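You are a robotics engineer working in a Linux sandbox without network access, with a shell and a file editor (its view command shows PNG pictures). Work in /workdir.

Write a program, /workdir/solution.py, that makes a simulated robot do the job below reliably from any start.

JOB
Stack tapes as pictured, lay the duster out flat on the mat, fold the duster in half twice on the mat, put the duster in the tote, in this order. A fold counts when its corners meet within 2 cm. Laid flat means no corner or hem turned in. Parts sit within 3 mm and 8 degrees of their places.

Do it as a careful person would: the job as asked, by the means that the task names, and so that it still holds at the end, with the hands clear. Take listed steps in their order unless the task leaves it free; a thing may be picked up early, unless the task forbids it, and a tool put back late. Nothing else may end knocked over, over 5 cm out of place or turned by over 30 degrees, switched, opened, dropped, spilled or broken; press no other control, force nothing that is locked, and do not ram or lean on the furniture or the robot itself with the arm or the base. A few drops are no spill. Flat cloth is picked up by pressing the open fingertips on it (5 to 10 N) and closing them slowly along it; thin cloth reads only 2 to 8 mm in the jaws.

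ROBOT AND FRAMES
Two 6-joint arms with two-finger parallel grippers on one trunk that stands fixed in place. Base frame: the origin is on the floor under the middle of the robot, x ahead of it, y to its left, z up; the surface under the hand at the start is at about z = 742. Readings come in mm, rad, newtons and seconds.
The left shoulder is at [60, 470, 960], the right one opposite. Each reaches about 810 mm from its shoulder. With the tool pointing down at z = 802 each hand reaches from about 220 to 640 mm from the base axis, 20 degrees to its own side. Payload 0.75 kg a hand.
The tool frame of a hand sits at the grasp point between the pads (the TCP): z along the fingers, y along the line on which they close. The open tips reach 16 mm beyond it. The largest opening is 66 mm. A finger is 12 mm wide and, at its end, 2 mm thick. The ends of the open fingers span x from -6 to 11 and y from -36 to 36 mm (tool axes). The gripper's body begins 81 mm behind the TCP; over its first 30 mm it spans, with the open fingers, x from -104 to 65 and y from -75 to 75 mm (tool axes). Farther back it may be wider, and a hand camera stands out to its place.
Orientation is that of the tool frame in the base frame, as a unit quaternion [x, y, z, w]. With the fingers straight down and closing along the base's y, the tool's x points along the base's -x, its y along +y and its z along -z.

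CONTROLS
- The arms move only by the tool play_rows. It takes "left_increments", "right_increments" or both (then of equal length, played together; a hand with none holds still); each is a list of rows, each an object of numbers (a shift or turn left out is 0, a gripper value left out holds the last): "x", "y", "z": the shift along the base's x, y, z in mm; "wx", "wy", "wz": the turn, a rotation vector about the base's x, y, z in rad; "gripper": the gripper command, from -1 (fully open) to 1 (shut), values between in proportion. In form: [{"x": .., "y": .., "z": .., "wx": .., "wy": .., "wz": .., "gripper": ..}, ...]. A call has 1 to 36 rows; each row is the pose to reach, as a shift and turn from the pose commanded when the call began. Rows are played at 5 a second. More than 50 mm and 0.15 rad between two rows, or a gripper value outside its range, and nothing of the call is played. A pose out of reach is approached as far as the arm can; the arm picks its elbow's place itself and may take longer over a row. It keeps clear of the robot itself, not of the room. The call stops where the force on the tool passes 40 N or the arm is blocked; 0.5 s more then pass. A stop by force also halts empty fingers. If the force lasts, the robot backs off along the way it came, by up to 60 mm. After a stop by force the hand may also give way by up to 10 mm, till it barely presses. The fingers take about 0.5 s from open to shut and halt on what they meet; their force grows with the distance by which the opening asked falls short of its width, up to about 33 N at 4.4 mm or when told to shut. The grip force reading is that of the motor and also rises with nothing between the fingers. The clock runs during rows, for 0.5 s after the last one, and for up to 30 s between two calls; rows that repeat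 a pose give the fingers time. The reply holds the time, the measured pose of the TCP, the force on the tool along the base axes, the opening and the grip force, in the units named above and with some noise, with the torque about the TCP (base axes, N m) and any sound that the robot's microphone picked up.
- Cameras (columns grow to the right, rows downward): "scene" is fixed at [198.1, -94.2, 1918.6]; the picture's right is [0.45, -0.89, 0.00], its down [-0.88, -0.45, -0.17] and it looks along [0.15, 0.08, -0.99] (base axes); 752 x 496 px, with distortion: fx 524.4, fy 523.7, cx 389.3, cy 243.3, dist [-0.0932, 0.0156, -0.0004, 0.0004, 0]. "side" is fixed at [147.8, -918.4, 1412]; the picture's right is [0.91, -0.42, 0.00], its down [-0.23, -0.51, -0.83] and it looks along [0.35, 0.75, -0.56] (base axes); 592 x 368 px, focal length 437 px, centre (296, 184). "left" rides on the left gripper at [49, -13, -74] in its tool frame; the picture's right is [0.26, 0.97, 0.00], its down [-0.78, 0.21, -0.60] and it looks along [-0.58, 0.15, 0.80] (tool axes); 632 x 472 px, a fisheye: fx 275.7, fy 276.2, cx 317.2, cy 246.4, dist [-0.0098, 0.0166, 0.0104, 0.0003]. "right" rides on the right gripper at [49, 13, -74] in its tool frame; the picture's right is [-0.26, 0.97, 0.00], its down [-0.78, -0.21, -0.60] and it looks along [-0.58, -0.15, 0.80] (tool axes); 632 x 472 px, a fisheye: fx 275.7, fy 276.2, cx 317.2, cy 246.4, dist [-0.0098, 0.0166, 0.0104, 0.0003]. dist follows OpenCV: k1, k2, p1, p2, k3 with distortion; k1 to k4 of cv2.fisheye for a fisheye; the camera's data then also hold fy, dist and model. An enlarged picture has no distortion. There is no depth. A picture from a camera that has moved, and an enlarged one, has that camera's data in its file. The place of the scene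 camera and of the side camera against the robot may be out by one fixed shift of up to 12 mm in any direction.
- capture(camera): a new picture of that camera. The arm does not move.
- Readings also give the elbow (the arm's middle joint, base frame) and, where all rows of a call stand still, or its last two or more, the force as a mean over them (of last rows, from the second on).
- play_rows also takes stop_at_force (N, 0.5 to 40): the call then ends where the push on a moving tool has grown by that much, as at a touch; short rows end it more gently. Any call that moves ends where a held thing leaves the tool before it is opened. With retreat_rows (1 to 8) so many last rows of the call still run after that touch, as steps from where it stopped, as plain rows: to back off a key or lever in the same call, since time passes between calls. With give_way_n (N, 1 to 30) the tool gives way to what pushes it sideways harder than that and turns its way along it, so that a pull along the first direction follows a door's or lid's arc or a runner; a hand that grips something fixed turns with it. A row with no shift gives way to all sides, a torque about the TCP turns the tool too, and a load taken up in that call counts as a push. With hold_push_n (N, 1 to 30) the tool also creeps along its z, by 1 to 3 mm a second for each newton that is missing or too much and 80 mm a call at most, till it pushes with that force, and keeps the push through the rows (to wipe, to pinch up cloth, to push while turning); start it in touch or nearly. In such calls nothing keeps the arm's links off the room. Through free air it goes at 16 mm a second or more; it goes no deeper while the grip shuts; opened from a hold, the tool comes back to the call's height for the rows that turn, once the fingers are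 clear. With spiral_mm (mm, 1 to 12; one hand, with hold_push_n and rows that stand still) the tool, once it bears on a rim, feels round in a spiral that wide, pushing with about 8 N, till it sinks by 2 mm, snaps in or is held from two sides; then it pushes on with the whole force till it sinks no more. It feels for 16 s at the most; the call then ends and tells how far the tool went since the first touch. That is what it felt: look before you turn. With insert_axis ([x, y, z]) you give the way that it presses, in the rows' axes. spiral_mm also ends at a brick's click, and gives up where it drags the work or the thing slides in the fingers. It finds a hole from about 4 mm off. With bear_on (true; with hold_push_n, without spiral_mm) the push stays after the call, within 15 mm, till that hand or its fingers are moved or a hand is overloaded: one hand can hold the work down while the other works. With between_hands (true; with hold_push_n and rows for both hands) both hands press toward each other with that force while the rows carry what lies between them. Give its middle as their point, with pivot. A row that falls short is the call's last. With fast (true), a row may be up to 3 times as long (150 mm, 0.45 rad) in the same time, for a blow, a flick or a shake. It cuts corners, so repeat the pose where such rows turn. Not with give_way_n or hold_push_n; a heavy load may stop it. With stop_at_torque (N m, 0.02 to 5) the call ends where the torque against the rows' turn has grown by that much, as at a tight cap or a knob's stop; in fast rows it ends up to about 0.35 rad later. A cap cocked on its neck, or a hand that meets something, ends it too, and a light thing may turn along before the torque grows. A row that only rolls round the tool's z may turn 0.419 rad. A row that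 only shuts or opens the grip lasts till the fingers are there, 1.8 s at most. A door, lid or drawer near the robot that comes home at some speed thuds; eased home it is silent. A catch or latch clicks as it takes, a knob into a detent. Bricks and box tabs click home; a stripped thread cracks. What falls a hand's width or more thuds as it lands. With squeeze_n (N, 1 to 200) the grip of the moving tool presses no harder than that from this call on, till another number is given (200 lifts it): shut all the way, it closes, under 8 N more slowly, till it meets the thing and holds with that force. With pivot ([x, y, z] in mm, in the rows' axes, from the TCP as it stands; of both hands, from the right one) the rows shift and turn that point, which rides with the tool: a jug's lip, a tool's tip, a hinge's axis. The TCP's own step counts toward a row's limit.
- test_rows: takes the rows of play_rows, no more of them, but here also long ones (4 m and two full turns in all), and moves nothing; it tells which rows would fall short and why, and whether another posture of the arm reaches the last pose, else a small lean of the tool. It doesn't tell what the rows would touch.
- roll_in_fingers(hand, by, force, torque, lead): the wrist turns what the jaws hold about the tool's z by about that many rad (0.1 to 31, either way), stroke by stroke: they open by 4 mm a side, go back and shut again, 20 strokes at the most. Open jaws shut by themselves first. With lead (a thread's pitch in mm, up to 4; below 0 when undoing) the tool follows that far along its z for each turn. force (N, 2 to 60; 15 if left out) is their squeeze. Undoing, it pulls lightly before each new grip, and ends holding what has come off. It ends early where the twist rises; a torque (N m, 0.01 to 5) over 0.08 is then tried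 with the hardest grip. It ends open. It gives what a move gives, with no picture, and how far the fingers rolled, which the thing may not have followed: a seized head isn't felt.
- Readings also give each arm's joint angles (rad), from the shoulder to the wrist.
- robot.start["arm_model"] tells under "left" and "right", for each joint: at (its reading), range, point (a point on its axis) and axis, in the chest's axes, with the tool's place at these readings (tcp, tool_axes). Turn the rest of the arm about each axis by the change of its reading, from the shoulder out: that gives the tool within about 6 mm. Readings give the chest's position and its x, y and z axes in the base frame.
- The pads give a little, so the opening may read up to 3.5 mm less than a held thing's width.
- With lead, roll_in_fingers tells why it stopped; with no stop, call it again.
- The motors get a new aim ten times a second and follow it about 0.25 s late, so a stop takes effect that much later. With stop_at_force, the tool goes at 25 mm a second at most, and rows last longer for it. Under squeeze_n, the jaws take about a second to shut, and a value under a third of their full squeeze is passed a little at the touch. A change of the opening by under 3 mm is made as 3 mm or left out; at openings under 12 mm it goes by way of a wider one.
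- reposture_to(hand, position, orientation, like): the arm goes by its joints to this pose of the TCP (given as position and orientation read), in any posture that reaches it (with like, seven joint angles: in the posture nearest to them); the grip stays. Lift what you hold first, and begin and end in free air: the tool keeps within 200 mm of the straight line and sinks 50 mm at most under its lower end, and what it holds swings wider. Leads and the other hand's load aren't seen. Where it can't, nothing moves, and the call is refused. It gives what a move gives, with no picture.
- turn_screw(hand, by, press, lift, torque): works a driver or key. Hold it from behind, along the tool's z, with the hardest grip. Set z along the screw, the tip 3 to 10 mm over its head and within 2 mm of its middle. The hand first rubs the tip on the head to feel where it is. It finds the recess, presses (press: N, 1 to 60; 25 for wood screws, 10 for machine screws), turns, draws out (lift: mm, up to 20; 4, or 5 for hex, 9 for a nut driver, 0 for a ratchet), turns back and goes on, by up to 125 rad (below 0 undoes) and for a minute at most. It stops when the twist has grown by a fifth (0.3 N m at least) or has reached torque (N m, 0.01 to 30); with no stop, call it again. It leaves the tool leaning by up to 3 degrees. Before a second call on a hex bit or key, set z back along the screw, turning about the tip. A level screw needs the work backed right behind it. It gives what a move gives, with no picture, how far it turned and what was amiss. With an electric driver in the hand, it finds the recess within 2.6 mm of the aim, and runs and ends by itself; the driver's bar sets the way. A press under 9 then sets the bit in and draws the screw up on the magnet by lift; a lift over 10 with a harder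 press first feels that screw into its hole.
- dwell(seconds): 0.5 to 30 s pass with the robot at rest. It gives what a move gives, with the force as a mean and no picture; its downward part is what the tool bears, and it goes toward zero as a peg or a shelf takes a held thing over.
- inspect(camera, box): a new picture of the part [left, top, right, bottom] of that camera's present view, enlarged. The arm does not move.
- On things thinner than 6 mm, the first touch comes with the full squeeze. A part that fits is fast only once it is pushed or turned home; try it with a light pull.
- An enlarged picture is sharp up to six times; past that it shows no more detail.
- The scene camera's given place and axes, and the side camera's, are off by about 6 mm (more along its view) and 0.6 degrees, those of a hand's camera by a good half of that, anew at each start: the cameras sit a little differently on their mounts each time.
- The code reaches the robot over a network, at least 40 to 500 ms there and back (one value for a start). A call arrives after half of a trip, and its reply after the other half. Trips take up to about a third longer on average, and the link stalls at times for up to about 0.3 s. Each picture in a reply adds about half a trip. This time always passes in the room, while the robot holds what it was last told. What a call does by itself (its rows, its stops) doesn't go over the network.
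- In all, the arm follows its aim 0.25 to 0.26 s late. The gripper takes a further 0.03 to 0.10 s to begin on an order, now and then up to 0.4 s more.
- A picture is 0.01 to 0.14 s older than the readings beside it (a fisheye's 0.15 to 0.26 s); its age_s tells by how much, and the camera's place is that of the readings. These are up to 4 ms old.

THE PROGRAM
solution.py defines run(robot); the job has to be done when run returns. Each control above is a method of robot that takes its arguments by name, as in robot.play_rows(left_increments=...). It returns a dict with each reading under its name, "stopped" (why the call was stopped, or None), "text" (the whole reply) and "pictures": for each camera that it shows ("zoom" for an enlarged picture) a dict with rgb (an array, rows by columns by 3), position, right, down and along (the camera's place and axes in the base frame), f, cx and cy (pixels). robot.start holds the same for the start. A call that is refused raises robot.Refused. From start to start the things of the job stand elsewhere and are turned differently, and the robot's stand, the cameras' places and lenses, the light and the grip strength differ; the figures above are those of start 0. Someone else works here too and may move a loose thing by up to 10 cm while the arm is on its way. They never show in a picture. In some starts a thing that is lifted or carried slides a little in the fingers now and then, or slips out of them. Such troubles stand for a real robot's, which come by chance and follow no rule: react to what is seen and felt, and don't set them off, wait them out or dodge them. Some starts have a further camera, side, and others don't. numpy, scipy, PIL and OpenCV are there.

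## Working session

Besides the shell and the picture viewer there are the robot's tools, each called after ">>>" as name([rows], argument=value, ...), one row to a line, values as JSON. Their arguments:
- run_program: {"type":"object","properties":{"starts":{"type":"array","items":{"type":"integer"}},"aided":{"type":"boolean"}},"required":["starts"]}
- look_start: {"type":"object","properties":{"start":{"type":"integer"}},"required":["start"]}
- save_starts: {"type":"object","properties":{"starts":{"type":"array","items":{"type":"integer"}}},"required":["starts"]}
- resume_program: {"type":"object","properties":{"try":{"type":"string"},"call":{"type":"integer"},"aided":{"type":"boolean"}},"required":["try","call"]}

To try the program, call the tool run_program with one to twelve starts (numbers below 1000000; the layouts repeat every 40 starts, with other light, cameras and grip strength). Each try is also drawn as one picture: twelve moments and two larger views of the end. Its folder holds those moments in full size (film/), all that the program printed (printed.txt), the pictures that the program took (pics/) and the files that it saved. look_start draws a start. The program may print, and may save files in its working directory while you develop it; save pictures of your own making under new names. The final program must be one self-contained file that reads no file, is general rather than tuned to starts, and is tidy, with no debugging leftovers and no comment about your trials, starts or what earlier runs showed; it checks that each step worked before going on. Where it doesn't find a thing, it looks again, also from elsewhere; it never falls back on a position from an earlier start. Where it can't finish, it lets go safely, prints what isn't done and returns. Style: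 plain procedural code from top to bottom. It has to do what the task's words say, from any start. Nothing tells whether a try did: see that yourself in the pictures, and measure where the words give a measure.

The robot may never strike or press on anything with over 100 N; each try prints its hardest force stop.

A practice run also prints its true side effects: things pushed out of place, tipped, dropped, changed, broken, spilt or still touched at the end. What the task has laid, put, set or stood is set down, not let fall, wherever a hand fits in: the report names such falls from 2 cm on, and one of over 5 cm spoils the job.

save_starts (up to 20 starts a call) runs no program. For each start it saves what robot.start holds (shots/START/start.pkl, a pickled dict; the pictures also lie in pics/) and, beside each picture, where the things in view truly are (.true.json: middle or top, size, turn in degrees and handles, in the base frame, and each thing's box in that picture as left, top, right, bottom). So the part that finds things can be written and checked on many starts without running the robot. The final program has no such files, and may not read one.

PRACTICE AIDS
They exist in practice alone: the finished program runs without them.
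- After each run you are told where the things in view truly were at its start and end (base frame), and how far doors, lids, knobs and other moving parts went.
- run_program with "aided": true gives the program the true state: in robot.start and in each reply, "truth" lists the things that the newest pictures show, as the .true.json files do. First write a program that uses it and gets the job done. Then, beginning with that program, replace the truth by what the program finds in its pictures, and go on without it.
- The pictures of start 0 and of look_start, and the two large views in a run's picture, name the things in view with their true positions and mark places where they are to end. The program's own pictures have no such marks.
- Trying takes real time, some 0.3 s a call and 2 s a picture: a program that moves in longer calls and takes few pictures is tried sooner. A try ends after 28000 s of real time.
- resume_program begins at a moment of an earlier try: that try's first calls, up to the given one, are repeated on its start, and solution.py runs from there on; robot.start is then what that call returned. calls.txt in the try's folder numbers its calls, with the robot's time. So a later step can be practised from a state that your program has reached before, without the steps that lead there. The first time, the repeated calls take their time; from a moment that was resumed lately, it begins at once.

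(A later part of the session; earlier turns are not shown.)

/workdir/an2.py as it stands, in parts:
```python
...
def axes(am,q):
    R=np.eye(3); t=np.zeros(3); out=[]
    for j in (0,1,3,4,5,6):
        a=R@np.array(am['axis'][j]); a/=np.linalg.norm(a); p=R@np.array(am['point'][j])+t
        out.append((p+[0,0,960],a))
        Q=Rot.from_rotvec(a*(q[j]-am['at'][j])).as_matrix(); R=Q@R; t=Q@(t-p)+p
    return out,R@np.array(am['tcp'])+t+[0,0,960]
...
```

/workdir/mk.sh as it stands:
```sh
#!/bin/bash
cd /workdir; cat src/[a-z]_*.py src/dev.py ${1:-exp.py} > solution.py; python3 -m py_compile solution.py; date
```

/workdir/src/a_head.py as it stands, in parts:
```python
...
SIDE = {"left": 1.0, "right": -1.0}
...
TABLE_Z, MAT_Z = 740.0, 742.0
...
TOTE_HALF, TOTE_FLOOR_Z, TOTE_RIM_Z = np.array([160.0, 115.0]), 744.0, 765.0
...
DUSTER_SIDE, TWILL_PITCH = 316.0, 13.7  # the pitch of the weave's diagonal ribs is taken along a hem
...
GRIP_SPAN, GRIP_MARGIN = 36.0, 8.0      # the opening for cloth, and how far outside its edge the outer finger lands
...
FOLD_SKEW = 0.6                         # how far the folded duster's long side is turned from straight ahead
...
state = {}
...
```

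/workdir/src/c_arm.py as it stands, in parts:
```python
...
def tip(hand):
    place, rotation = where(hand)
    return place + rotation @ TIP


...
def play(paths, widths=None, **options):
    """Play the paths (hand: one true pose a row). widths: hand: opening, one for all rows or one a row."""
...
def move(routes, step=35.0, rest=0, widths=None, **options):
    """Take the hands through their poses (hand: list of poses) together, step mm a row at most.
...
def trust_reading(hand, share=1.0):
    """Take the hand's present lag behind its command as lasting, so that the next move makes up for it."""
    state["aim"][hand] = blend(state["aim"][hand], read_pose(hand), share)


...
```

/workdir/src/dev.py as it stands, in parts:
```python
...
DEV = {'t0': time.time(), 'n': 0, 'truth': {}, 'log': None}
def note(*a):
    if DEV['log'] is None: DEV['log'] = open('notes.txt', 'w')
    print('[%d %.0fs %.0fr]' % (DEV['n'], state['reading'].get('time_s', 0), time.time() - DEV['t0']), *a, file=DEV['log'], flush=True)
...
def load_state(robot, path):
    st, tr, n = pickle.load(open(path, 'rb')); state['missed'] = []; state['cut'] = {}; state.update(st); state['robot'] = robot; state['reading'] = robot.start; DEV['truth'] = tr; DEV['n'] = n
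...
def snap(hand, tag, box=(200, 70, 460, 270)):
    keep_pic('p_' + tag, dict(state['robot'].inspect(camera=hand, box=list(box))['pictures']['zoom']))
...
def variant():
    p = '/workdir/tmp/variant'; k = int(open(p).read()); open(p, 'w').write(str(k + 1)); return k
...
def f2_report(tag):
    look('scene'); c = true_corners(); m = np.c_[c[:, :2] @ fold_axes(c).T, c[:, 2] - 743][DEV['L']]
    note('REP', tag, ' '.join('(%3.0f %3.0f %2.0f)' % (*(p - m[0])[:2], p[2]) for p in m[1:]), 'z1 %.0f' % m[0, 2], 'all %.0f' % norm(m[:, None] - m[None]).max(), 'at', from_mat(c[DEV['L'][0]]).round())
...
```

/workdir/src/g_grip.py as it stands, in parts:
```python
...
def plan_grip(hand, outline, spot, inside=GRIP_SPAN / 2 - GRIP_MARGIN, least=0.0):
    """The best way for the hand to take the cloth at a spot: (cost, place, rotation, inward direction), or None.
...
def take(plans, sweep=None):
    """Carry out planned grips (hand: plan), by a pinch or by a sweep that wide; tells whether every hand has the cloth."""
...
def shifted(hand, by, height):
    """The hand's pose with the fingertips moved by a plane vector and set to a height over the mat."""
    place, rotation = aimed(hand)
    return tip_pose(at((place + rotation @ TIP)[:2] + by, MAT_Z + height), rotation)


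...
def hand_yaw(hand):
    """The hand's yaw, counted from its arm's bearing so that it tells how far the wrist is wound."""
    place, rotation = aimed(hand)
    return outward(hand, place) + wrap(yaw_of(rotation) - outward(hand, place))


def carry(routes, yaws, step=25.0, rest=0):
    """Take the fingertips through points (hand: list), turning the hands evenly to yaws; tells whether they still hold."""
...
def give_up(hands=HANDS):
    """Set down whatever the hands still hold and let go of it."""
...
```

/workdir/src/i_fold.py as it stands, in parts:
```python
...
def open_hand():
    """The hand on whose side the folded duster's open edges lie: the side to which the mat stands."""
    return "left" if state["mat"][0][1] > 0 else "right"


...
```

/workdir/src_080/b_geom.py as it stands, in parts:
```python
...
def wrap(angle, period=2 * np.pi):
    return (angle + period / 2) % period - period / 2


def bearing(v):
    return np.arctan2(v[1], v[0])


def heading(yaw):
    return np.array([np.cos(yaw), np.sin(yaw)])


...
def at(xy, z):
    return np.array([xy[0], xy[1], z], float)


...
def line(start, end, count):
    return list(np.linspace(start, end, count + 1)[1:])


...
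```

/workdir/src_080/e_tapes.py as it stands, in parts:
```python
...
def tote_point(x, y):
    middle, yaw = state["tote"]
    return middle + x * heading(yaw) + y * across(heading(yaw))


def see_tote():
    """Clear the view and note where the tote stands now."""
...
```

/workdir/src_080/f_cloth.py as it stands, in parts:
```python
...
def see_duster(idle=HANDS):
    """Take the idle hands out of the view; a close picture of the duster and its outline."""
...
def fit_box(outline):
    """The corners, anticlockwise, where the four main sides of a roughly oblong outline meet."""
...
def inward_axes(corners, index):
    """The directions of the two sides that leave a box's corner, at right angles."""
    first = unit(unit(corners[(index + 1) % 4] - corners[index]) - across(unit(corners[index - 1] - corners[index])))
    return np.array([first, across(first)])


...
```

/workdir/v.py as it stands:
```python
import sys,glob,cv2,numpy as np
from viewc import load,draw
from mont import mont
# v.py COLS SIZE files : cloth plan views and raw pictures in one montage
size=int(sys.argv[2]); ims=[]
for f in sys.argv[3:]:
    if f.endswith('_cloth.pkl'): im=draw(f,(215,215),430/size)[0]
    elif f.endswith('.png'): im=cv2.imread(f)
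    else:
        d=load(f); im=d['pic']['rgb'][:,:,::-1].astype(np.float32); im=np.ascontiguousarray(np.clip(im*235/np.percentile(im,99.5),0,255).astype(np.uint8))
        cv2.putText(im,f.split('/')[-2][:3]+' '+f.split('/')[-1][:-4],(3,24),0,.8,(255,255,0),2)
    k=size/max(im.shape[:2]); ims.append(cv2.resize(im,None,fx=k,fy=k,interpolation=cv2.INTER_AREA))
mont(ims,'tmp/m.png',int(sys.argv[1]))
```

```bash
cd /workdir; cat src/e_tapes.py; cat t.sh seq.sh
```

```text
# ---------------------------------------------------------------- seeing the tapes and the tote

def colour_of(rgb):
    """A colour's name, by its hue, which glare does not change."""
    red, green, blue = rgb - rgb.min()
    if max(red, green, blue) < (0.38 if blue > max(red, green) else 0.17) * (rgb.max() + 20):
        return "black"
    return "blue" if blue > max(red, green) else "green" if green > 2 * red else "red" if red > 2.5 * green else "yellow"


def circle(centre, radius, rotation=np.eye(3), count=48):
    angles = np.linspace(0, 2 * np.pi, count, endpoint=False)
    return centre + radius * np.column_stack([np.cos(angles), np.sin(angles), 0 * angles]) @ rotation.T


def colour_around(pic, centre):
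    """The colour of most of the face of a tape whose top has this centre."""
    pixels = project(pic, circle(centre, 23.5))
    colours = np.column_stack([sample(smooth(pic["rgb"][..., i], 1), pixels) for i in range(3)])
    names = [colour_of(rgb) for rgb in colours if np.isfinite(rgb).all()] or [None]
    return max(set(names), key=names.count)


def core_shade(colours):
    """Brightness in which a tape's cardboard core stands out from its face, whatever its colour."""
    return np.log(np.maximum(colours.min(-1), 0) + 15)


def peg_shade(colours):
    """Brightness in which the peg's top stands out from the chamfer round it."""
    return 3 * np.log(np.maximum(colours[..., :2].mean(-1), 0) + 15)


def tape_evidence(shade_at):
    """Along one radius: a core brighter than the hole, and either brighter than the face or a rim further out."""
    hole, core, face, rim, beyond = (shade_at(radius) for radius in (13.9, 16.7, 19.5, 26.5, 31.5))
    return np.clip(core - hole, -0.3, 0.3) + np.clip(np.maximum(core - face, abs(rim - beyond) - abs(face - rim)), -0.3, 0.3)


def held_tape_evidence(shade_at):
    """Along one radius: a core brighter than the face, whatever shows through the hole."""
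    return np.clip(2 * (shade_at(16.7) - shade_at(19.3)), -0.6, 0.6)


def peg_evidence(shade_at):
    """Along one radius: an even top, a darker chamfer and then something else."""
    middle, top, chamfer, beyond = (shade_at(radius) for radius in (7.5, 10.0, 12.7, 15.6))
    return 1.3 * np.clip(top - chamfer - abs(middle - top), -0.3, 0.3) + 0.7 * np.minimum(abs(beyond - chamfer), 0.3)


def find_rings(pic, shade, evidence, middle, half, z):
    """Centres of the round things on the level z near middle that give evidence all round, best first."""
    step, margin = 0.8, 42
    colours, origin = plan_view(pic, middle, np.add(half, margin * step), z, step)
    values = shade(smooth(colours, 0.6))
    rows, columns = np.subtract(values.shape, 2 * margin)

    def shifted(offset):
        row, column = margin + np.round(offset / step).astype(int)
        return values[row:row + rows, column:column + columns]

    score = smooth(np.mean([evidence(lambda radius: shifted(radius * heading(angle)))
                            for angle in np.linspace(0, 2 * np.pi, 24, endpoint=False)], axis=0), 0.8)
    peaks = np.argwhere((score > 0.33) & (score == cv2.dilate(score, np.ones((51, 51), np.uint8))))
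    if DEV.get('scores') is not None: DEV['scores'].append(np.sort(score[score == cv2.dilate(score, np.ones((51, 51), np.uint8))])[::-1][:6])  # DEV
    return [at(origin + step * (peak + margin), z) for peak in sorted(peaks, key=lambda peak: -score[tuple(peak)])]


def fit_ring(pic, shade, radius, centre, rotation, freedoms):
    """Refine the pose of a circle that is bright within; freedoms lists the shifts (0 to 2) and turns (3 to 5) to vary."""
    values = smooth(shade(pic["rgb"].astype(np.float32)), 1.0)

    def posed(free):
        change = np.zeros(6)
        change[freedoms] = free
        return centre + rotation @ change[:3], rotation @ turn(change[3:] / 20)

    def contrast(free):
        place, axes = posed(free)
        inner, outer = (sample(values, project(pic, circle(place, radius + gap, axes))) for gap in (-0.6, 0.6))
        return np.nan_to_num(np.tanh(1.5 * (inner - outer))).mean()

    free = np.zeros(len(freedoms))
    for size in (2.0, 0.7):
        simplex = np.vstack([free, free + size * np.eye(len(free))])
        free = minimize(lambda v: -contrast(v), free, method="Nelder-Mead",
                        options=dict(initial_simplex=simplex, xatol=0.03, fatol=1e-4)).x
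    return (*posed(free), contrast(free))


def find_tapes(pic, middle, half, z=MAT_Z + TAPE_HEIGHT - 1):
    """The centre of each tape's top, by colour."""
    tapes = {}
    for centre in find_rings(pic, core_shade, tape_evidence, middle, half, z):
        tapes.setdefault(colour_around(pic, centre), centre)
    return tapes


def find_tote(pic):
    """The tote's middle and the yaw of its long side, or None."""
    colours, origin = plan_view(pic, on_mat(0, -335), 330, TOTE_RIM_Z, 2.0)
    red, green, blue = np.moveaxis(colours, -1, 0)
    mask = ((blue - red > 0.3 * (blue + 15)) & (blue > green)).astype(np.uint8)
    mask = cv2.morphologyEx(mask, cv2.MORPH_OPEN, np.ones((2, 2), np.uint8))
    for contour in cv2.findContours(mask, cv2.RETR_EXTERNAL, cv2.CHAIN_APPROX_SIMPLE)[0]:
        middle, size, angle = cv2.minAreaRect((origin + 2 * contour[:, 0, ::-1] - 1).astype(np.float32))
        if max(size) > 200 and DEV.get('scores') is not None: DEV['scores'].append(np.round(size))  # DEV
        if np.allclose(sorted(size)[::-1], 2 * TOTE_HALF, atol=22):
            return np.array(middle), wrap(np.radians(angle + 90 * (size[1] > size[0])), np.pi)
    return None


def tote_point(x, y):
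    middle, yaw = state["tote"]
    return middle + x * heading(yaw) + y * across(heading(yaw))


def see_tote():
    """Clear the view and note where the tote stands now."""
    park()
    for pic in (lambda: look("scene"), lambda: look_closely(at(on_mat(0, -335), MAT_Z), 330), lambda: look("right")):
        state["tote"] = find_tote(pic())
        if state["tote"]:
            return
    raise Unfinished("the tote was not found")


def is_stacked(level):
    """Whether the tape of this level shows on the peg."""
    top = at(tote_point(-PEG_OFFSET, 0), TOTE_FLOOR_Z + (level + 1) * TAPE_HEIGHT)
    return colour_around(look_closely(top, 90), top) == TAPE_ORDER[level]


def see_tapes(colour):
    """The loose tapes, searched for until the one of this colour is among them."""
    tapes = {}
    for camera, y in (("scene", 330), ("scene", -160), ("left", 350), ("left", 80), ("right", -100), ("right", -335)):
        middle = at(on_mat(0, y), MAT_Z)
        if camera in HANDS:
            move({camera: [reaching(camera, at(on_mat(0, y), 940))]}, step=45, rest=2)
        found = find_tapes(look(camera) if camera in HANDS else look_closely(middle, 330), middle, (220, 290))
        tapes.update({name: top for name, top in found.items() if norm(top[:2] - tote_point(-PEG_OFFSET, 0)) > 30})
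        park()
        if colour in tapes:
            return tapes
    raise Unfinished("the %s tape was not found" % colour)


# ---------------------------------------------------------------- stacking the tapes

def handover_spot():
    """A place on the mat that both hands reach."""
    return np.array([on_mat(-130, 0)[0], state["shoulder"]["right"][1] + 455])


def tape_grip(hand, top, obstacles):
    """The rotation in which the hand can take the tape with most room for its fingers, or None."""
    obstacles = obstacles[norm(obstacles - top[:2]) > TAPE_RADIUS + 3]
    spot = at(handover_spot(), MAT_Z)
    needed = least_lean(hand, spot, outward(hand, spot), spare=30) if hand == "left" else 0.0
    options = []
    for twist in np.linspace(-1.5, 1.5, 21):
        yaw = outward(hand, top) + twist
        lean = least_lean(hand, at(top, MAT_Z), yaw, most=0.6, spare=14)
        if lean is not None:
            room = min(norm(obstacles - top[:2] - side * 36 * across(heading(yaw))).min() for side in (-1, 1))
            options.append((max(0, 17 - room) + 2 * abs(twist) + 5 * lean, yaw, max(lean, needed)))
    return tool(*min(options)[1:]) if options else None


def obstacles_round(colour, tapes):
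    """Points on the outline of everything that a finger should not land on."""
    walls = [(-160, -115), (160, -115), (160, 115), (-160, 115), (-160, -115), (-70, -115), (-70, 115)]
    parts = [line(tote_point(*a), tote_point(*b), 60) for a, b in zip(walls, walls[1:])]
    parts.append(circle(at(tote_point(-PEG_OFFSET, 0), 0), TAPE_RADIUS)[:, :2])
    parts += [circle(top, TAPE_RADIUS)[:, :2] for name, top in tapes.items() if name != colour]
    duster = cloth_outline(state["scene"], on_mat(0, 100), (260, 560))
    return np.vstack(parts + ([] if duster is None else [duster]))


def holds_tape(hand):
    return 50 < grip_width(hand) < 61


def held_tape(hand):
    """The pose of the held tape's top."""
    place, rotation = where(hand)
    return place + rotation @ state["held"][0], rotation @ state["held"][1]


def note_held_tape(hand, top, axes):
    place, rotation = where(hand)
    state["held"] = rotation.T @ (top - place), rotation.T @ axes


def measure_held_tape(hand, pic):
    """See how the tape sits in the fingers now."""
    top, axes = held_tape(hand)
    guesses = [centre for drop in (0, 4, 8, 12, -4)
               for centre in find_rings(pic, core_shade, held_tape_evidence, top, 14, top[2] - drop)[:1]]
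    fits = [fit_ring(pic, core_shade, CORE_RADIUS, centre, axes, [0, 1, 2, 4]) for centre in guesses]
    if fits:
        note_held_tape(hand, *max(fits, key=lambda fit: fit[2])[:2])
    note('held', hand, len(fits), state['held'][0], np.degrees(np.arcsin(state['held'][1][0, 2])).round(1), [round(float(f[2]), 2) for f in fits])  # DEV


def tape_pose(hand, xy, z):
    """The hand's pose that holds the tape level over xy with its underside at z."""
    rotation = turn(outward(hand, xy) * UP) @ state["held"][1].T
    return at(xy, z + TAPE_HEIGHT) - rotation @ state["held"][0], rotation


def carry_tape(hand, stops, step=30.0, rest=0, **options):
    """Take the tape through stops (xy, underside); tells whether it is still held."""
    move({hand: [tape_pose(hand, *stop) for stop in stops]}, step, rest, **options)
    return holds_tape(hand)


def underside(hand):
    return held_tape(hand)[0][2] - TAPE_HEIGHT


def pick_tape(hand, colour, tapes):
    """Grip the tape across its rim; tells whether that worked."""
    for _ in range(4):
        top = tapes[colour]
        rotation = tape_grip(hand, top, obstacles_round(colour, tapes))
        if rotation is None:
            return False
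        route = [reaching(hand, at(top, 860), yaw_of(rotation))] if tip(hand)[2] > 860 else []
        move({hand: route + [tip_pose(top + 42 * UP, rotation)]}, rest=1, widths={hand: OPENING})
        seen = find_tapes(look(hand), top, 130)
        note('pick', hand, colour, top, seen.get(colour), 'twist %.2f' % wrap(yaw_of(rotation) - outward(hand, top)), 'lean %.2f' % norm(tilt_of(rotation)))  # DEV
        if colour not in seen:
            return False
        tapes.update(seen)
        if norm(seen[colour] - top) < 10:
            break
    else:
        return False
    top = tapes[colour]
    grip = at(top[:2] + 1.5 * heading(outward(hand, top)), top[2] - 15)
    trust_reading(hand)
    move({hand: [tip_pose(grip + 25 * UP, rotation)]}, step=12, rest=1)
    settle({hand: tip_pose(grip + 23 * UP, rotation)}, 2.0, 5.0, 2)
    trust_reading(hand)
    move({hand: [tip_pose(grip, rotation)]}, step=12, rest=1)
    show(hand, 'round tape %s' % grip)  # DEV
    if tip(hand)[2] > grip[2] + 6:
        return False
    set_grip({hand: 0.0}, 3)
    note_held_tape(hand, top, turn(yaw_of(rotation) * UP))
    return holds_tape(hand)


def lower_tape(hand, xy, z):
    """Lower the held tape until its underside rests at z; tells whether it got there."""
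    for _ in range(3):
        state["aim"][hand][0][2] = read_pose(hand)[0][2]
        if not carry_tape(hand, [(xy, z - 1.5)], 10, 1, stop_at_force=20):
            return False
        show(hand, 'lowered %.1f' % (underside(hand) - z))  # DEV
        if underside(hand) < z + 3:
            return True
    return False


def hand_over_tape():
    """The left hand sets its tape down where the right one reaches it."""
    spot, here = handover_spot(), held_tape("left")[0][:2]
    if not carry_tape("left", [(here, MAT_Z + 50), ((spot[0], 0.7 * here[1] + 0.3 * spot[1]), MAT_Z + 42), (spot, MAT_Z + 30)], rest=1):
        return False
    measure_held_tape("left", look("left"))
    return lower_tape("left", spot, MAT_Z) or holds_tape("left")


def find_peg():
    """With a tape in the right hand, look straight down on the peg; its place, or None."""
    rough = tote_point(-PEG_OFFSET, 0)
    view, here = rough + 45 * heading(outward("right", rough)), held_tape("right")[0][:2]
    beside = view + unit(here - view) * min(norm(here - view), 170)
    way = [(here, MAT_Z + 50), (beside, MAT_Z + 60)] if underside("right") < PEG_TOP_Z else []
    if not carry_tape("right", way + [(beside if way else here, PEG_TOP_Z + 35), (view, PEG_TOP_Z + 24)], rest=1):
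        return None
    pic = look("right")
    measure_held_tape("right", pic)
    keep_pic('peg', pic)  # DEV
    for centre in find_rings(pic, peg_shade, peg_evidence, rough, 20, PEG_TOP_Z):
        return fit_ring(pic, peg_shade, PEG_TOP_RADIUS, centre, np.eye(3), [0, 1])[0][:2]
    return None


def thread_tape(level):
    """Slide the right hand's tape down the peg onto the stack; tells whether it got there."""
    for _ in range(4):
        peg = find_peg()
        note('peg', peg, tote_point(-PEG_OFFSET, 0))  # DEV
        if not holds_tape("right"):
            return False
        if peg is None:
            carry_tape("right", [(on_mat(-100, -100), PEG_TOP_Z + 30)])
            state["tote"] = find_tote(look("scene")) or state["tote"]
            continue
        trust_reading("right")
        carry_tape("right", [(peg, PEG_TOP_Z + 12)], 20, 1)
        settle({"right": tape_pose("right", peg, PEG_TOP_Z + 7)}, 1.2, 4.0, 3)
        trust_reading("right")
        note('over peg', held_tape('right')[0] - at(peg, PEG_TOP_Z + 19))  # DEV
        if not carry_tape("right", [(peg, PEG_TOP_Z - 12)], 7, 1, stop_at_force=15):
            return False
        note('on peg', held_tape('right')[0] - at(peg, PEG_TOP_Z + 19)); show('right')  # DEV
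        if underside("right") < PEG_TOP_Z - 7 and lower_tape("right", peg, TOTE_FLOOR_Z + level * TAPE_HEIGHT):
            return True
        carry_tape("right", [(held_tape("right")[0][:2], PEG_TOP_Z + 40)], 15)
    if holds_tape("right"):
        carry_tape("right", [(handover_spot(), PEG_TOP_Z + 30), (handover_spot(), MAT_Z + 25)])
        lower_tape("right", handover_spot(), MAT_Z)
    return False


def leave_tape(hand):
    """Open the hand and lift it straight off."""
    if grip_width(hand) < 62:
        set_grip({hand: OPENING}, 2)
    here, yaw = tip(hand), yaw_of(aimed(hand)[1])
    move({hand: [raised(aimed(hand), 40), reaching(hand, at(here, max(here[2] + 40, 875)), yaw)]}, step=25)


def stack_tape(level):
    colour = TAPE_ORDER[level]
    for _ in range(8):
        see_tote()
        if is_stacked(level):
            return
        state["scene"] = look("scene")
        tapes = see_tapes(colour)
        top = tapes[colour]
        if least_lean("right", at(top, MAT_Z), outward("right", top), most=0.2, spare=8) is None:
            passed = pick_tape("left", colour, tapes) and hand_over_tape()
            leave_tape("left")
            if not passed:
                continue
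            tapes[colour] = at(handover_spot(), MAT_Z + TAPE_HEIGHT)
            park()
        if pick_tape("right", colour, tapes):
            thread_tape(level)
        leave_tape("right")
    raise Unfinished("the %s tape could not be put on the peg" % colour)


#!/bin/bash
# t.sh N : notes and pictures of the newest N fold trials
cd /workdir; date; ds=$(ls -d runs/* | tail -n $1)
for d in $ds; do echo $d; grep -E "${G:-VARI|hold|GIVE|stopped: .*(force|block)|said|REP|miss|Error|RELAND|draw |behind|folded|corner (l|r)}" $d/notes.txt | sed -e 's/^\[\([0-9]*\)[^]]*\]/\1/; s/array(//g; s/ at \[\[.*//' | cut -c1-${CUT:-150}; done
python3 v.py ${2:-6} ${3:-260} $(for d in $ds; do (ls $d/*.pkl | grep -E "${P:-p_held|p_low|p_a|p_b.p|p_top|p_drawn}"; ls $d/*cloth.pkl | sed -n ${C:-2,3}p) | sort; done)
#!/bin/bash
# seq.sh RUN : one line a start
for d in runs/$1_*; do echo -n "${d#runs/???_start}: "; grep -E "cloth open|ACTION|tail|taut|GIVE|stopped|FLAT|REP (F1|F2|END)|F. ok|PAT|RELAND" $d/notes.txt | grep -v "the held" | sed -E -e 's/^\[([0-9]*)[^]]*\] /\1|/; s/([0-9]*)\|cloth open 0?([0-9.]*).*/\2@\1/; s/^[0-9]*\|//; s/ACTION //; s/taut ([0-9]*) away (.).*/S\1\2/; s/tail /t/; s/GIVE UP.*/GU/; s/stopped: stopped in row [0-9]* \((.)[a-z ]*\): (the held|.{12}).*/<\1 \2>/; s/REP F1.*pairs ([0-9]*) ([0-9]*)/F1:\1,\2/; s/REP (F2|END).*all ([0-9]*).*/\1:\2/; s/(FLAT) \[\[.*spread /\1:/; s/(F.) ok (.).*/\1\2/; s/PAT (.).*depth [0-9.]* ([0-9]*).*/\1\2/' | tr '\n' ' '; echo; done
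```

```bash
cd /workdir; cat src/d_calib.py | tail -n 75; ls runs | tail -30; ls runs/083_start3 | head -30; cat runs/083_start3/notes.txt | tail -30; nproc; free -g
```

```text
def camera_in_tool(pic):
    place, rotation = pic["read"]
    return rotation.T @ (pic["given"][0] - place), rotation.T @ pic["given"][1]


def finger_edge(pics):
    """The fingers' edges in a hand's pictures, which tell how the camera sits on its mount."""
    pic = pics[-1]
    grey = smooth(np.sort([p["rgb"].mean(2) for p in pics], axis=0)[-2:].mean(0), 0.7)
    place, axes = camera_in_tool(pic)
    points, tangents, normals = finger_outline()
    shifts = np.mgrid[-12:12.1:1, -12:12.1:1, -12:12.1:2].reshape(3, -1).T @ axes.T
    seen = [sample(np.log(grey + 10), project(pic, ((points + side * normals)[None] - shifts[:, None]).reshape(-1, 3),
                                              (place, axes))) for side in (1.2, -1.2)]
    pose = place + shifts[np.nan_to_num(seen[0] - seen[1]).reshape(len(shifts), -1).mean(1).argmax()], axes
    pixels, normals = edge_normals(pic, points, tangents, normals, pose)
    pixels, _ = strongest_steps(pixels, normals, 6, lambda lines: rise(sample(grey, lines)))
    return pic, (points, pixels, normals)


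ERROR_SPREAD = np.array([0.012] * 3 + [0.035] * 3 + [0.008, 0.008, 0.015] + [15, 15, 4] + [4] * 3 + [0.006] * 3)


def fit_errors(hand, slack=0.5):
    """Fit the arm's errors to all that its camera has seen of the mat's rim and of the fingers."""
    def misfit(scaled):
        errors = scaled * ERROR_SPREAD
        parts = [edge_misfit(pic, pic["edge"], hand_camera_pose(pic, errors)) for pic in state["views"][hand]]
        if hand in state["fingers"]:
            pic, edge = state["fingers"][hand]
            parts.append(0.5 * edge_misfit(pic, edge, mounted(camera_in_tool(pic), errors)))
        misses = np.concatenate(parts)
        return np.r_[slack * np.sign(misses) * np.sqrt(np.log1p((misses / slack) ** 2)), 0.5 * scaled]

    state["errors"][hand] = ERROR_SPREAD * least_squares(misfit, state["errors"][hand] / ERROR_SPREAD, max_nfev=15).x


def calibrate_hand(hand):
    """Look at the mat from several poses and fit the arm's errors."""
    side = SIDE[hand]
    views = state["views"][hand]
    for x, y, height, twist, lean in ((-150, 150, 230, 0.0, 0.0), (-160, 130, 140, -0.9, 0.0), (-160, -20, 150, -0.3, 0.3),
                                      (-60, 60, 190, 0.5, 0.45), (-40, 180, 130, 0.9, 0.0), (20, 150, 150, 0.0, 0.3)):
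        point = at(on_mat(x, side * y), MAT_Z + height)
        yaw = outward(hand, point) - side * twist
        move({hand: [reaching(hand, point, yaw, lean)]}, step=45, rest=4, widths={hand: OPENING})
        trust_reading(hand, 0.3)
        views.append(look(hand))
    state["fingers"][hand] = finger_edge(views)
    for width in (45, 25, 10, 4):
        for pic in views:
            pic["edge"] = mat_edge(pic, hand_camera_pose(pic, state["errors"][hand]), width)
        fit_errors(hand, max(0.6, width / 6))
    misses = np.concatenate([edge_misfit(pic, pic["edge"], hand_camera_pose(pic, state["errors"][hand])) for pic in views])
    return (abs(misses) < 1.5).sum() > 150


def begin(robot):
    state.clear()
    start = robot.start
    state.update(robot=robot, reading=start, missed=[], cut={}, fingers={}, views={hand: [] for hand in HANDS},
                 errors={hand: np.zeros(18) for hand in HANDS},
                 shoulder={hand: np.add(start["chest position"], start["arm_model"][hand]["point"][1]) for hand in HANDS})
    state["aim"] = {hand: read_pose(hand) for hand in HANDS}


def calibrate():
    park()
    calibrate_scene()
    for hand in HANDS:
        if not any(calibrate_hand(hand) for _ in range(2)):
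            raise Unfinished("the %s hand could not be calibrated" % hand)
        park([hand])


067_start7
067_start9
068_start3
069_start3
070_start3
071_start3
072_start3
073_start3
074_start3
075_start3
076_start3
077_start3
078_start2
079_start3
080_start3
081_start40
081_start41
081_start42
081_start43
081_start44
081_start45
081_start46
081_start47
081_start48
081_start49
081_start52
081_start57
082_start3
083_start3
084_start3
321_cloth.pkl
321_state.pkl
345_held.pkl
347_p_held.pkl
349_p_behind.pkl
353_mid.pkl
354_p_left.pkl
355_p_right.pkl
358_low.pkl
361_p_low.pkl
364_p_a.pkl
374_p_b.pkl
380_cloth.pkl
380_state.pkl
382_p_top.pkl
calls.txt
film
film.png
notes.txt
pics
printed.txt
solution.py
[321 537s 3r] cloth open 0.51 0.51 [[116, 180, 745], [-144, 1, 749], [-150, 6, 750], [108, 179, 743]]
[322 537s 3r] REP F1 2-1 [ 7. -4.] z [0. 2.] 3-4 [ 2. -8.] z [7. 6.] pairs 8 8
[324 543s 7r] corner left (array([ 0.6, -0.9]), array([-152.3,    6.7]), 5.8)
[325 543s 9r] corner right (array([1.5, 7.3]), array([ -66.7, -118. ]), 5.5)
[328 547s 13r] near [ 1.6 -3.4  6. ] left tip [335.1  29.1 748. ] lag [ 1.5 -3.1  5. ] [-0.8 -0.4 -0.2] F [-3.2, 5.8, 6.6] w 27.9 gf 0.1
[328 547s 13r] near [0.8 2.9 5.7] right tip [408.8 -72.6 747.7] lag [0.8 2.8 4.6] [ 0.5 -0.1 -0.3] F [-5.6, -5.6, 8.0] w 27.4 gf 0.1
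[331 552s 23r] bed {'left': ([3.6, -3.5, 3.5], 746.9, 748.61), 'right': ([3.6, -3.5, -3.7], 748.57, 746.76)}
[333 554s 29r] bed {'left': ([4.6, -0.3, 3.2], 747.26, 747.77), 'right': ([-0.5, -6.7, -3.9], 747.67, 747.52)}
[336 557s 35r] corner left (array([1.1, 0.7]), array([-151.8,    7.9]), 6.3)
[337 557s 36r] corner right (array([-4.4, -7.2]), array([ -66.2, -126.3]), 18.7)
[337 557s 36r] hold {'reach': {'left': 18.6, 'right': 26.3}, 'inset': {'left': 16.9, 'right': 10.4}} 124
[340 560s 44r] stopped: stopped in row 3 (right hand): the held thing left the tool; the commanded pose is now the measured one
[343 566s 54r] swept {'left': '-1/-0/0 -1/-1/0 -4/-0/-0 2/-3/0 -1/-2/0 -2/-2/0', 'right': '-2/-0/-0 -4/-0/-0 -4/0/0 3/0/0 1/0/0 -2/0/0'}
[345 574s 68r] lifted left tip [340.6  38.8 774.1] lag [0. 0. 0.] [0. 0. 0.] F [2.5, -4.5, -5.6] w 2.5 gf 32.6
[345 574s 68r] lifted right tip [416.2 -64.5 777.4] lag [-0.  0.  0.] [ 0. -0. -0.] F [7.1, 5.9, -4.5] w 2.1 gf 32.9
[346 574s 69r] REP held from tip [[297, -3, -31], [300, -7, -24], [-1, 6, 8], [-1, 11, 5]] span 128 [2.5, 2.1]
[349 576s 77r] behind 0.00
[349 576s 77r] draw 116 back 197.69240186424742
[351 580s 88r] REP drawn from tip [[228, -8, -156], [229, -11, -149], [0, 6, 8], [-1, 11, 5]] span 126 [2.5, 2.1]
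[354 583s 99r] corner left (array([ 39.3, -18.3]), array([-11.9,  75.6]), 9.0)
[355 583s 101r] corner right (array([ 37.8, -24.6]), array([ 75.1, -56. ]), 4.0)
[358 589s 116r] low left [-22.2  45.7] [-2.4 -2.3  2.4] 2.5
[358 589s 116r] low right [ 46.2 -52.7] [0.3 2.  1.6] 2.1
[359 589s 117r] REP low from tip [[18, 19, -16], [22, 13, -14], [1, 6, 8], [0, 11, 5]] span 120 [2.5, 2.1]
[360 589s 119r] REP low (  3  -6  2) (-18 -13 24) (-19  -8 21) z1 0 all 33 at [-18.  72.]
[365 593s 129r] REP let go (  2  -5  2) (  7 -12  4) (  4 -11  6) z1 0 all 15 at [-18.  72.]
[372 605s 152r] swept {'left': '0/-2/0 -2/-2/0 -4/-1/0 -5/-1/0 -2/-0/0', 'right': '3/0/0 1/0/0 -1/0/0 -0/0/0 -1/0/0'}
[380 620s 164r] cloth open 0.25 0.26 [[-13, 70, 745], [-5, 67, 747], [-8, 69, 749], [-18, 72, 743]]
[381 620s 165r] REP F2 (  3  -4  2) (  8 -11  4) (  7  -8  6) z1 0 all 14 at [-18.  72.]
[382 620s 166r] top corner far score 0.64 fine 0.54 [-10.4  70.1] box [-10.2  75.9]
2
               total        used        free      shared  buff/cache   available
Mem:               3           0           3           0           0           3
Swap:              0           0           0
```

```bash
cd /workdir; cp -r src src_084; grep -hE "VARI|REP (F2|hung|landed|END)" runs/081_start4[0135678]/notes.txt | sed -e 's/^\[\([0-9]*\)[^]]*\]/\1/' | cut -c1-90 | head -50
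cat > exp.py <<'EOF'
def tote_by_hem(outline, off, span, lead=0):
    s = SIDE[open_hand()]; box = fit_box(outline)
    index = np.argmax(box @ heading(s * (FOLD_SKEW + np.pi / 4))); axes = inward_axes(box, index)
    along, way = axes if s > 0 else axes[::-1]
    yaw = bearing(way)
    plan = plan_grip("right", outline, (box[index] + off * along + 10 * way, yaw, 0.02), span / 2 - GRIP_MARGIN)
    if not plan or not take({"right": plan}, span):
        return give_up(["right"])
    snap('right', 'tote', (150, 60, 480, 320)); f2_report('held')
    free, start = DUSTER_SIDE / 2 - span + GRIP_MARGIN + 15, tip("right")[:2]
    if not carry({"right": [at(start + 25 * heading(yaw), MAT_Z + free - 40), at(start + 60 * heading(yaw), MAT_Z + free + 45)]}, {"right": hand_yaw("right")}, 20):
        return give_up(["right"])
    yaws = {"right": hand_yaw("right") + wrap(state["tote"][1] - yaw)}
    y = s * (79 - off) * 0.5
    carry({"right": line(tip("right"), at(tote_point(135, y), MAT_Z + free + 45), 4)}, yaws, 20, 3)
    f2_report('hung'); snap('right', 'hung', (100, 60, 530, 400))
    for stops in (((128, free + 20), (100, free - 5), (40, free - 40), (-5, 45)), ((-22, 12),)):
        trust_reading("right", 0.7)
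        carry({"right": [at(tote_point(x, y), TOTE_FLOOR_Z + height) for x, height in stops]}, yaws, 12, 1)
    f2_report('landed'); snap('right', 'low', (150, 60, 480, 320))
    way = heading(state["tote"][1])
    play({"right": [shifted("right", -b * way, 13) for b in (2, 8, 16, 26)]}, {"right": [14, 20, 24, 24]})
    move({"right": [shifted("right", 0, 70)]}, 15)


@guarded
def run(robot):
    V = [(55, 34), (79, 34), (55, 48), (30, 34)][variant()]
    load_state(robot, '/workdir/runs/083_start3/380_state.pkl'); note('VARI', V); DEV['L'] = [3, 0, 1, 2]
    see_tote(); o = see_duster()[1]; f2_report('F2')
    tote_by_hem(o, *V)
    o = see_duster()[1]; f2_report('END')
EOF
echo 0 > tmp/variant; ./mk.sh
```

```text
330 VARI 10 60
385 REP F2 ( -7  -5  5) (-45 -41  2) (-21 -29 31) z1 4 all 61 at [-21. -17.]
408 REP hung (  1  -4 61) ( 18 -39 89) ( 31 -27 78) z1 46 all 61 at [ 134. -397.]
412 REP landed (-13   1  9) (-33 -43  4) (-12 -34 10) z1 7 all 54 at [ 106. -411.]
419 REP END (-13   1  9) (-34 -42  4) (-11 -34  9) z1 7 all 54 at [ 107. -411.]
440 REP hung ( -4   3  3) ( 27 -73 97) ( 39 -84 98) z1 2 all 136 at [ 121. -415.]
444 REP landed ( -3   2  6) (-68 -71 19) (-66 -67 25) z1 5 all 99 at [ 121. -415.]
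451 REP END ( -3   2  6) (-69 -71 20) (-66 -66 26) z1 5 all 100 at [ 121. -415.]
473 REP hung ( 20  -1  6) ( 43 -76 114) ( 51 -70 127) z1 3 all 151 at [ 119. -418.]
477 REP landed ( 14  -0  4) (-67 -80 14) (-69 -74 11) z1 4 all 114 at [ 106. -423.]
484 REP END ( 14  -0  3) (-68 -79 15) (-68 -73 14) z1 4 all 114 at [ 106. -423.]
312 VARI 10 44
366 REP F2 (  2  -4  3) ( -1 -28  8) ( -7   1  2) z1 0 all 30 at [-45. -30.]
389 REP hung ( 17   2 41) ( 44  -8 49) ( 26  12 70) z1 40 all 46 at [ 110. -367.]
393 REP landed ( 20  -4  2) ( 27 -26 22) ( 10  12  2) z1 2 all 46 at [  99. -376.]
400 REP END ( 20  -4  2) ( 28 -26 21) (  9  13  2) z1 2 all 47 at [  99. -376.]
422 REP hung (  4  -1 72) ( 25 -16 67) ( 10  13 102) z1 91 all 48 at [ 124. -412.]
426 REP landed ( 24  13  7) ( 37  -7 20) (  1  23  2) z1 2 all 50 at [  64. -408.]
433 REP END ( 23  14  6) ( 38  -6 18) (  4  25  2) z1 2 all 49 at [  64. -408.]
455 REP hung ( 26  44 62) ( 49  41 61) ( 28  62 87) z1 60 all 73 at [  87. -340.]
459 REP landed ( 23  50  2) ( 45  43 17) (  3  71  2) z1 10 all 72 at [  57. -341.]
466 REP END ( 23  50  2) ( 45  43 17) (  3  71  2) z1 10 all 72 at [  57. -341.]
1060 VARI 16 60
1116 REP F2 (  1  -3  2) ( 14  -7  4) ( 23   2  9) z1 0 all 25 at [-69. -32.]
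414 VARI 16 44
470 REP F2 ( -1  -1  7) (  5 -16  0) (  9  -8 14) z1 1 all 18 at [-40.  63.]
494 REP hung ( 17   1 59) ( 42  21 13) ( 21  34 55) z1 63 all 69 at [  85. -288.]
498 REP landed ( 14 -14  3) ( 43  15  7) ( 15  45  5) z1 6 all 59 at [  83. -284.]
505 REP END ( 13 -14  3) ( 41  15  8) ( 13  45  6) z1 5 all 59 at [  84. -284.]
527 REP hung ( 12 -17 63) ( 40  -0 21) ( 24  32 54) z1 71 all 64 at [ 121. -281.]
531 REP landed ( 16 -23  3) ( 66  -8 12) ( 37  28  8) z1 4 all 67 at [  75. -281.]
538 REP END ( 16 -22  2) ( 65  -8 14) ( 37  29  9) z1 4 all 66 at [  75. -282.]
561 REP hung (  9 -19 73) ( 36  -6 30) ( 22  28 61) z1 81 all 63 at [ 124. -281.]
565 REP landed (  8 -19  6) ( 55 -15 14) ( 27  25  9) z1 5 all 58 at [  85. -287.]
572 REP END (  7 -19  5) ( 53 -15 15) ( 27  25  9) z1 4 all 56 at [  86. -287.]
955 VARI 16 60
1011 REP F2 (  3  -6  2) ( 10 -15 13) (-12  -2 13) z1 0 all 26 at [-57.  71.]
1033 REP hung ( 10   4 47) ( 18 -10 45) ( 32   4 63) z1 42 all 38 at [ 143. -263.]
1037 REP landed ( -3  13  2) ( -2   5 15) (-18  20  9) z1 3 all 28 at [ 110. -273.]
1044 REP END ( -3  13  2) (  0   5 15) (-17  21  9) z1 3 all 28 at [ 110. -273.]
1067 REP hung (  0  17 59) ( 19   8 59) ( 22  30 79) z1 50 all 47 at [ 135. -274.]
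1071 REP landed (  1  12  2) (  0  10 17) (-16  29  5) z1 6 all 33 at [  99. -276.]
1078 REP END (  0  11  2) (  0   9 17) (-16  28  6) z1 6 all 32 at [ 100. -275.]
1099 REP hung ( -3  13 61) ( 16   5 61) ( 21  26 83) z1 53 all 45 at [ 135. -266.]
1103 REP landed ( -2  12  2) ( -4  10 19) (-21  31  4) z1 5 all 37 at [ 103. -276.]
1110 REP END ( -2  12  2) ( -4  10 18) (-21  31  5) z1 5 all 37 at [ 103. -276.]
512 VARI 10 44
567 REP F2 (  2  -6  7) (  0 -17 15) ( -9   0 13) z1 9 all 20 at [-59. -44.]
591 REP hung ( 25  -4 55) ( 80  24 76) ( 97  25 88) z1 60 all 104 at [  81. -373.]
595 REP landed ( 27   1  2) ( 35  27 16) ( 27  37  8) z1 2 all 46 at [  68. -376.]
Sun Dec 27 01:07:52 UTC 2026
```

>>> resume_program(try="083_start3", call=380, aided=true)

```text
start 3: the program ran to its end; ended at 674 s after 39 calls; force stops 0; side effects: none; picture: runs/085_start3/film.png
truly, at the start (base frame, mm): black tape roll middle [424.0, 278.0, 749.0], turned 124.0 degrees; red tape roll middle [339.0, 471.0, 749.0], turned -166.0 degrees; green tape roll middle [475.0, 504.0, 749.0], turned 110.0 degrees; yellow tape roll middle [316.0, 306.0, 749.0], turned 169.0 degrees; duster middle [578.0, 340.0, 758.0], its own corners [[629.0, 381.0, 741.0], [667.0, 300.0, 755.0], [513.0, 340.0, 741.0], [504.0, 439.0, 741.0]], 25% lying open; mat top [468.0, 32.0, 742.0], turned -90.0 degrees; tote top [513.0, -303.0, 744.0], turned -90.0 degrees; tote middle [468.0, -303.0, 782.0], turned -90.0 degrees
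truly, at the end (base frame, mm): black tape roll middle [350.0, -304.0, 753.0], turned 63.0 degrees; red tape roll middle [352.0, -303.0, 772.0], turned 105.0 degrees; green tape roll middle [351.0, -303.0, 791.0], turned 16.0 degrees; yellow tape roll middle [350.0, -304.0, 810.0], turned 109.0 degrees; duster middle [516.0, -318.0, 753.0], its own corners [[436.0, -257.0, 745.0], [438.0, -246.0, 745.0], [431.0, -244.0, 746.0], [517.0, -218.0, 745.0]], 26% lying open; mat top [468.0, 32.0, 742.0], turned -90.0 degrees; tote top [512.0, -303.0, 744.0], turned -90.0 degrees; wire hank middle [345.0, -781.0, 753.0], turned 90.0 degrees; wire hank middle [433.0, -824.0, 753.0], turned 90.0 degrees; wire hank middle [331.0, -868.0, 753.0], turned 90.0 degrees; tote middle [467.0, -303.0, 782.0], turned -90.0 degrees; wire hank middle [438.0, -923.0, 753.0], turned 90.0 degrees
```

```bash
cd /workdir; G="VARI|take|REP|stopped|GIVE|swept|lifted|said" P="p_tote|p_hung|p_low" C=1,2 ./t.sh 1 5 320
```

```text
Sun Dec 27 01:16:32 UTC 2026
runs/085_start3
380 VARI (55, 34)
384 REP F2 (  3  -4  2) (  8 -11  4) (  7  -8  6) z1 0 all 14 at [-18.  72.]
384 take {'right': ([-51.0, 39.0], -57, 0.44)} 34
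400 stopped: stopped in row 3 (right hand): the held thing left the tool; the commanded pose is now the measured one
401 swept {'right': '-0/0/0 0/-1/0 -2/-1/-0 -3/-1/-0 -8/-1/1 -4/1/2'}
403 lifted right tip [434.3  60.6 767.7] lag [ 0. -0.  0.] [ 0. -0. -0.] F [3.8, 6.7, -4.9] w 2.3 gf 33.0
405 REP held ( -3  -6 14) ( -0  -6 14) ( -1 -20 48) z1 0 all 52 at [-19.  70.]
408 REP hung ( 22 -49 200) ( 60 -34 192) ( 59 -31 224) z1 12 all 222 at [  83. -238.]
412 REP landed (-81 -39  2) (-79 -29  3) (-76 -22 27) z1 2 all 90 at [  51. -250.]
419 REP END (-81 -39  2) (-79 -28  2) (-86 -26  3) z1 2 all 90 at [  49. -250.]
```

View /workdir/tmp/m.png

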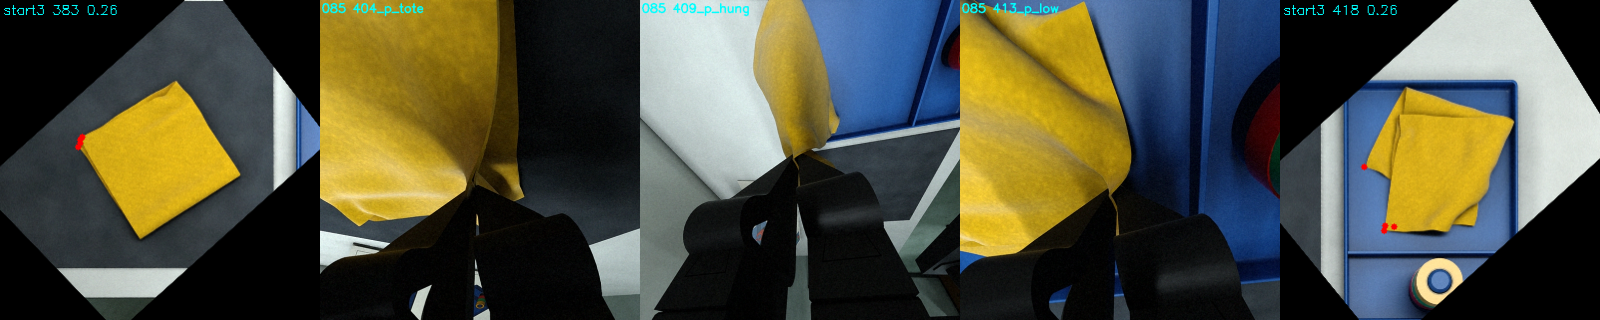

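```bash
cd /workdir; cut -c1-220 runs/085_start3/notes.txt | sed -n 1,30p; grep -hE -B8 "lifted right" runs/081_start4[058]/notes.txt | grep -A5 -E "take \{'right'.*(44|60)$" | cut -c1-200 | head -40
```

```text
[380 621s 211r] VARI (55, 34)
[383 621s 213r] cloth open 0.25 0.26 [[-13, 70, 745], [-5, 67, 747], [-8, 69, 749], [-18, 72, 743]]
[384 621s 214r] REP F2 (  3  -4  2) (  8 -11  4) (  7  -8  6) z1 0 all 14 at [-18.  72.]
[384 621s 214r] take {'right': ([-51.0, 39.0], -57, 0.44)} 34
[388 630s 222r] near [1.6 2.2 7.2] right tip [424.2  73.5 749.2] lag [1.5 2.  6.2] [ 0.8 -0.2  0.1] F [-4.4, -7.4, 6.8] w 34.0 gf 0.7
[391 635s 239r] bed {'right': ([3.5, -3.3, -2.9], 749.69, 747.91)}
[393 637s 249r] bed {'right': ([0.4, -6.0, -4.3], 748.69, 747.8)}
[400 645s 277r] stopped: stopped in row 3 (right hand): the held thing left the tool; the commanded pose is now the measured one
[401 648s 282r] swept {'right': '-0/0/0 0/-1/0 -2/-1/-0 -3/-1/-0 -8/-1/1 -4/1/2'}
[403 651s 292r] lifted right tip [434.3  60.6 767.7] lag [ 0. -0.  0.] [ 0. -0. -0.] F [3.8, 6.7, -4.9] w 2.3 gf 33.0
[405 651s 295r] REP held ( -3  -6 14) ( -0  -6 14) ( -1 -20 48) z1 0 all 52 at [-19.  70.]
[408 659s 318r] REP hung ( 22 -49 200) ( 60 -34 192) ( 59 -31 224) z1 12 all 222 at [  83. -238.]
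[412 666s 341r] REP landed (-81 -39  2) (-79 -29  3) (-76 -22 27) z1 2 all 90 at [  51. -250.]
[418 673s 355r] cloth open 0.25 0.26 [[-32, -289, 745], [-30, -278, 745], [-37, -276, 746], [49, -250, 745]]
[419 673s 356r] REP END (-81 -39  2) (-79 -28  2) (-86 -26  3) z1 2 all 90 at [  49. -250.]
[386 824s 963r] take {'right': ([-85.0, 123.0], -34, 0.0)} 60
[390 839s 971r] near [0.7 2.7 6.2] right tip [332.7  12.9 748.2] lag [0.6 2.5 5.2] [ 0.5 -0.5 -0.5] F [2.2, 3.6, 10.9] w 59.5 gf 0.1
[393 845s 980r] bed {'right': ([3.6, -3.1, -2.8], 750.25, 747.12)}
[395 848s 985r] bed {'right': ([0.5, -6.0, -3.8], 748.47, 747.38)}
[402 862s 1013r] swept {'right': '-3/1/-0 -3/1/-0 -4/-0/-0 -4/-0/-0 -4/-0/0 -0/1/1'}
[404 866s 1021r] lifted right tip [366.5 -22.3 768. ] lag [ 0. -0.  0.] [-0. -0.  0.] F [-1.1, -1.1, -3.9] w 3.5 gf 33.2
--
[419 908s 1111r] take {'right': ([4.0, -342.0], -20, 0.0)} 60
[423 921s 1125r] near [0.2 0.5 7.1] right tip [ 421.7 -454.   749.1] lag [0.1 0.5 6.1] [ 0.  -0.3  0.2] F [-10.0, -0.6, 25.8] w 60.5 gf 2.1
[426 927s 1145r] bed {'right': ([3.4, -2.7, 0.4], 750.67, 750.8)}
[431 934s 1177r] stopped: stopped in row 2 (right hand): the held thing left the tool; the commanded pose is now the measured one
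[434 940s 1201r] swept {'right': '-4/-0/0 -1/-0/-0 -1/-0/-0 1/1/-1 -1/2/-1 -2/1/-1'}
[436 945s 1220r] lifted right tip [ 443.1 -465.1  782.9] lag [0. 0. 0.] [ 0. -0.  0.] F [0.6, 0.2, -5.7] w 4.0 gf 32.7
--
[451 969s 1313r] take {'right': ([-9.0, -332.0], -2, 0.0)} 60
[455 982s 1343r] near [1.1 0.2 6.2] right tip [ 409.4 -444.   748.2] lag [1.  0.2 5.2] [-0.1 -0.4 -0.1] F [-4.2, -1.7, 19.7] w 58.8 gf 0.0
[458 988s 1427r] bed {'right': ([3.4, -2.9, -3.0], 750.84, 747.44)}
[460 991s 1440r] bed {'right': ([-0.1, -6.2, -2.7], 748.66, 749.17)}
[467 1005s 1495r] swept {'right': '-2/-1/1 2/-0/0 1/0/0 -1/0/-0 0/-1/1 -1/0/1'}
[469 1009s 1519r] lifted right tip [ 429.5 -443.6  782.7] lag [0. 0. 0.] [ 0. -0. -0.] F [0.0, 0.0, -5.1] w 3.5 gf 33.4
--
[568 1064s 1290r] take {'right': ([-130.0, 91.0], -24, 0.0)} 44
[572 1075s 1304r] near [-0.2  1.4  5.5] right tip [358.8  33.7 747.5] lag [-0.1  1.2  4.6] [ 0.5 -0.2 -0.1] F [-5.4, -9.9, 7.7] w 44.1 gf 0.0
[575 1080s 1329r] bed {'right': ([3.4, -3.0, -2.8], 748.41, 746.12)}
[577 1083s 1337r] bed {'right': ([0.1, -5.6, -3.6], 746.97, 746.33)}
[585 1094s 1438r] stopped: stopped in row 3 (right hand): the held thing left the tool; the commanded pose is now the measured one
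[585 1096s 1438r] swept {'right': '-2/1/-0 -2/0/0 -4/0/0 -6/-1/-0 -1/0/0 -5/2/2'}
--
[602 1128s 1531r] take {'right': ([-5.0, -335.0], 6, 0.0)} 44
[606 1138s 1542r] near [ 1.7 -0.   8.2] right tip [ 483.4 -393.9  750.2] lag [ 1.8 -0.   7.2] [-0.  -0.2 -0.7] F [-8.7, -1.0, 17.7] w 42.6 gf 0.1
[609 1142s 1557r] bed {'right': ([3.3, -3.0, -3.2], 751.87, 749.35)}
[611 1145s 1566r] bed {'right': ([-0.1, -6.5, -5.3], 750.68, 749.16)}
[618 1157s 1616r] swept {'right': '-1/0/0 2/0/-0 -1/0/-0 1/0/0 -1/0/-0 -0/0/1'}
[620 1164s 1649r] lifted right tip [ 495.8 -392.7  782.3] lag [-0.  0.  0.] [ 0.  0. -0.] F [1.4, 0.1, -4.9] w 7.6 gf 14.9
--
[635 1185s 1705r] take {'right': ([-20.0, -339.0], -3, 0.0)} 44
[639 1195s 1713r] near [ 2.2 -0.1  8. ] right tip [ 468.8 -398.2  750. ] lag [ 2.1 -0.1  7.1] [ 0.1 -0.7 -0.2] F [-6.4, -1.5, 20.0] w 42.6 gf 0.1
[642 1200s 1729r] bed {'right': ([3.7, -3.6, -3.8], 752.29, 749.38)}
[644 1202s 1742r] bed {'right': ([-0.4, -6.9, -4.9], 750.56, 749.61)}
[651 1213s 1789r] stopped: stopped in row 2 (right hand): the held thing left the tool; the commanded pose is now the measured one
```

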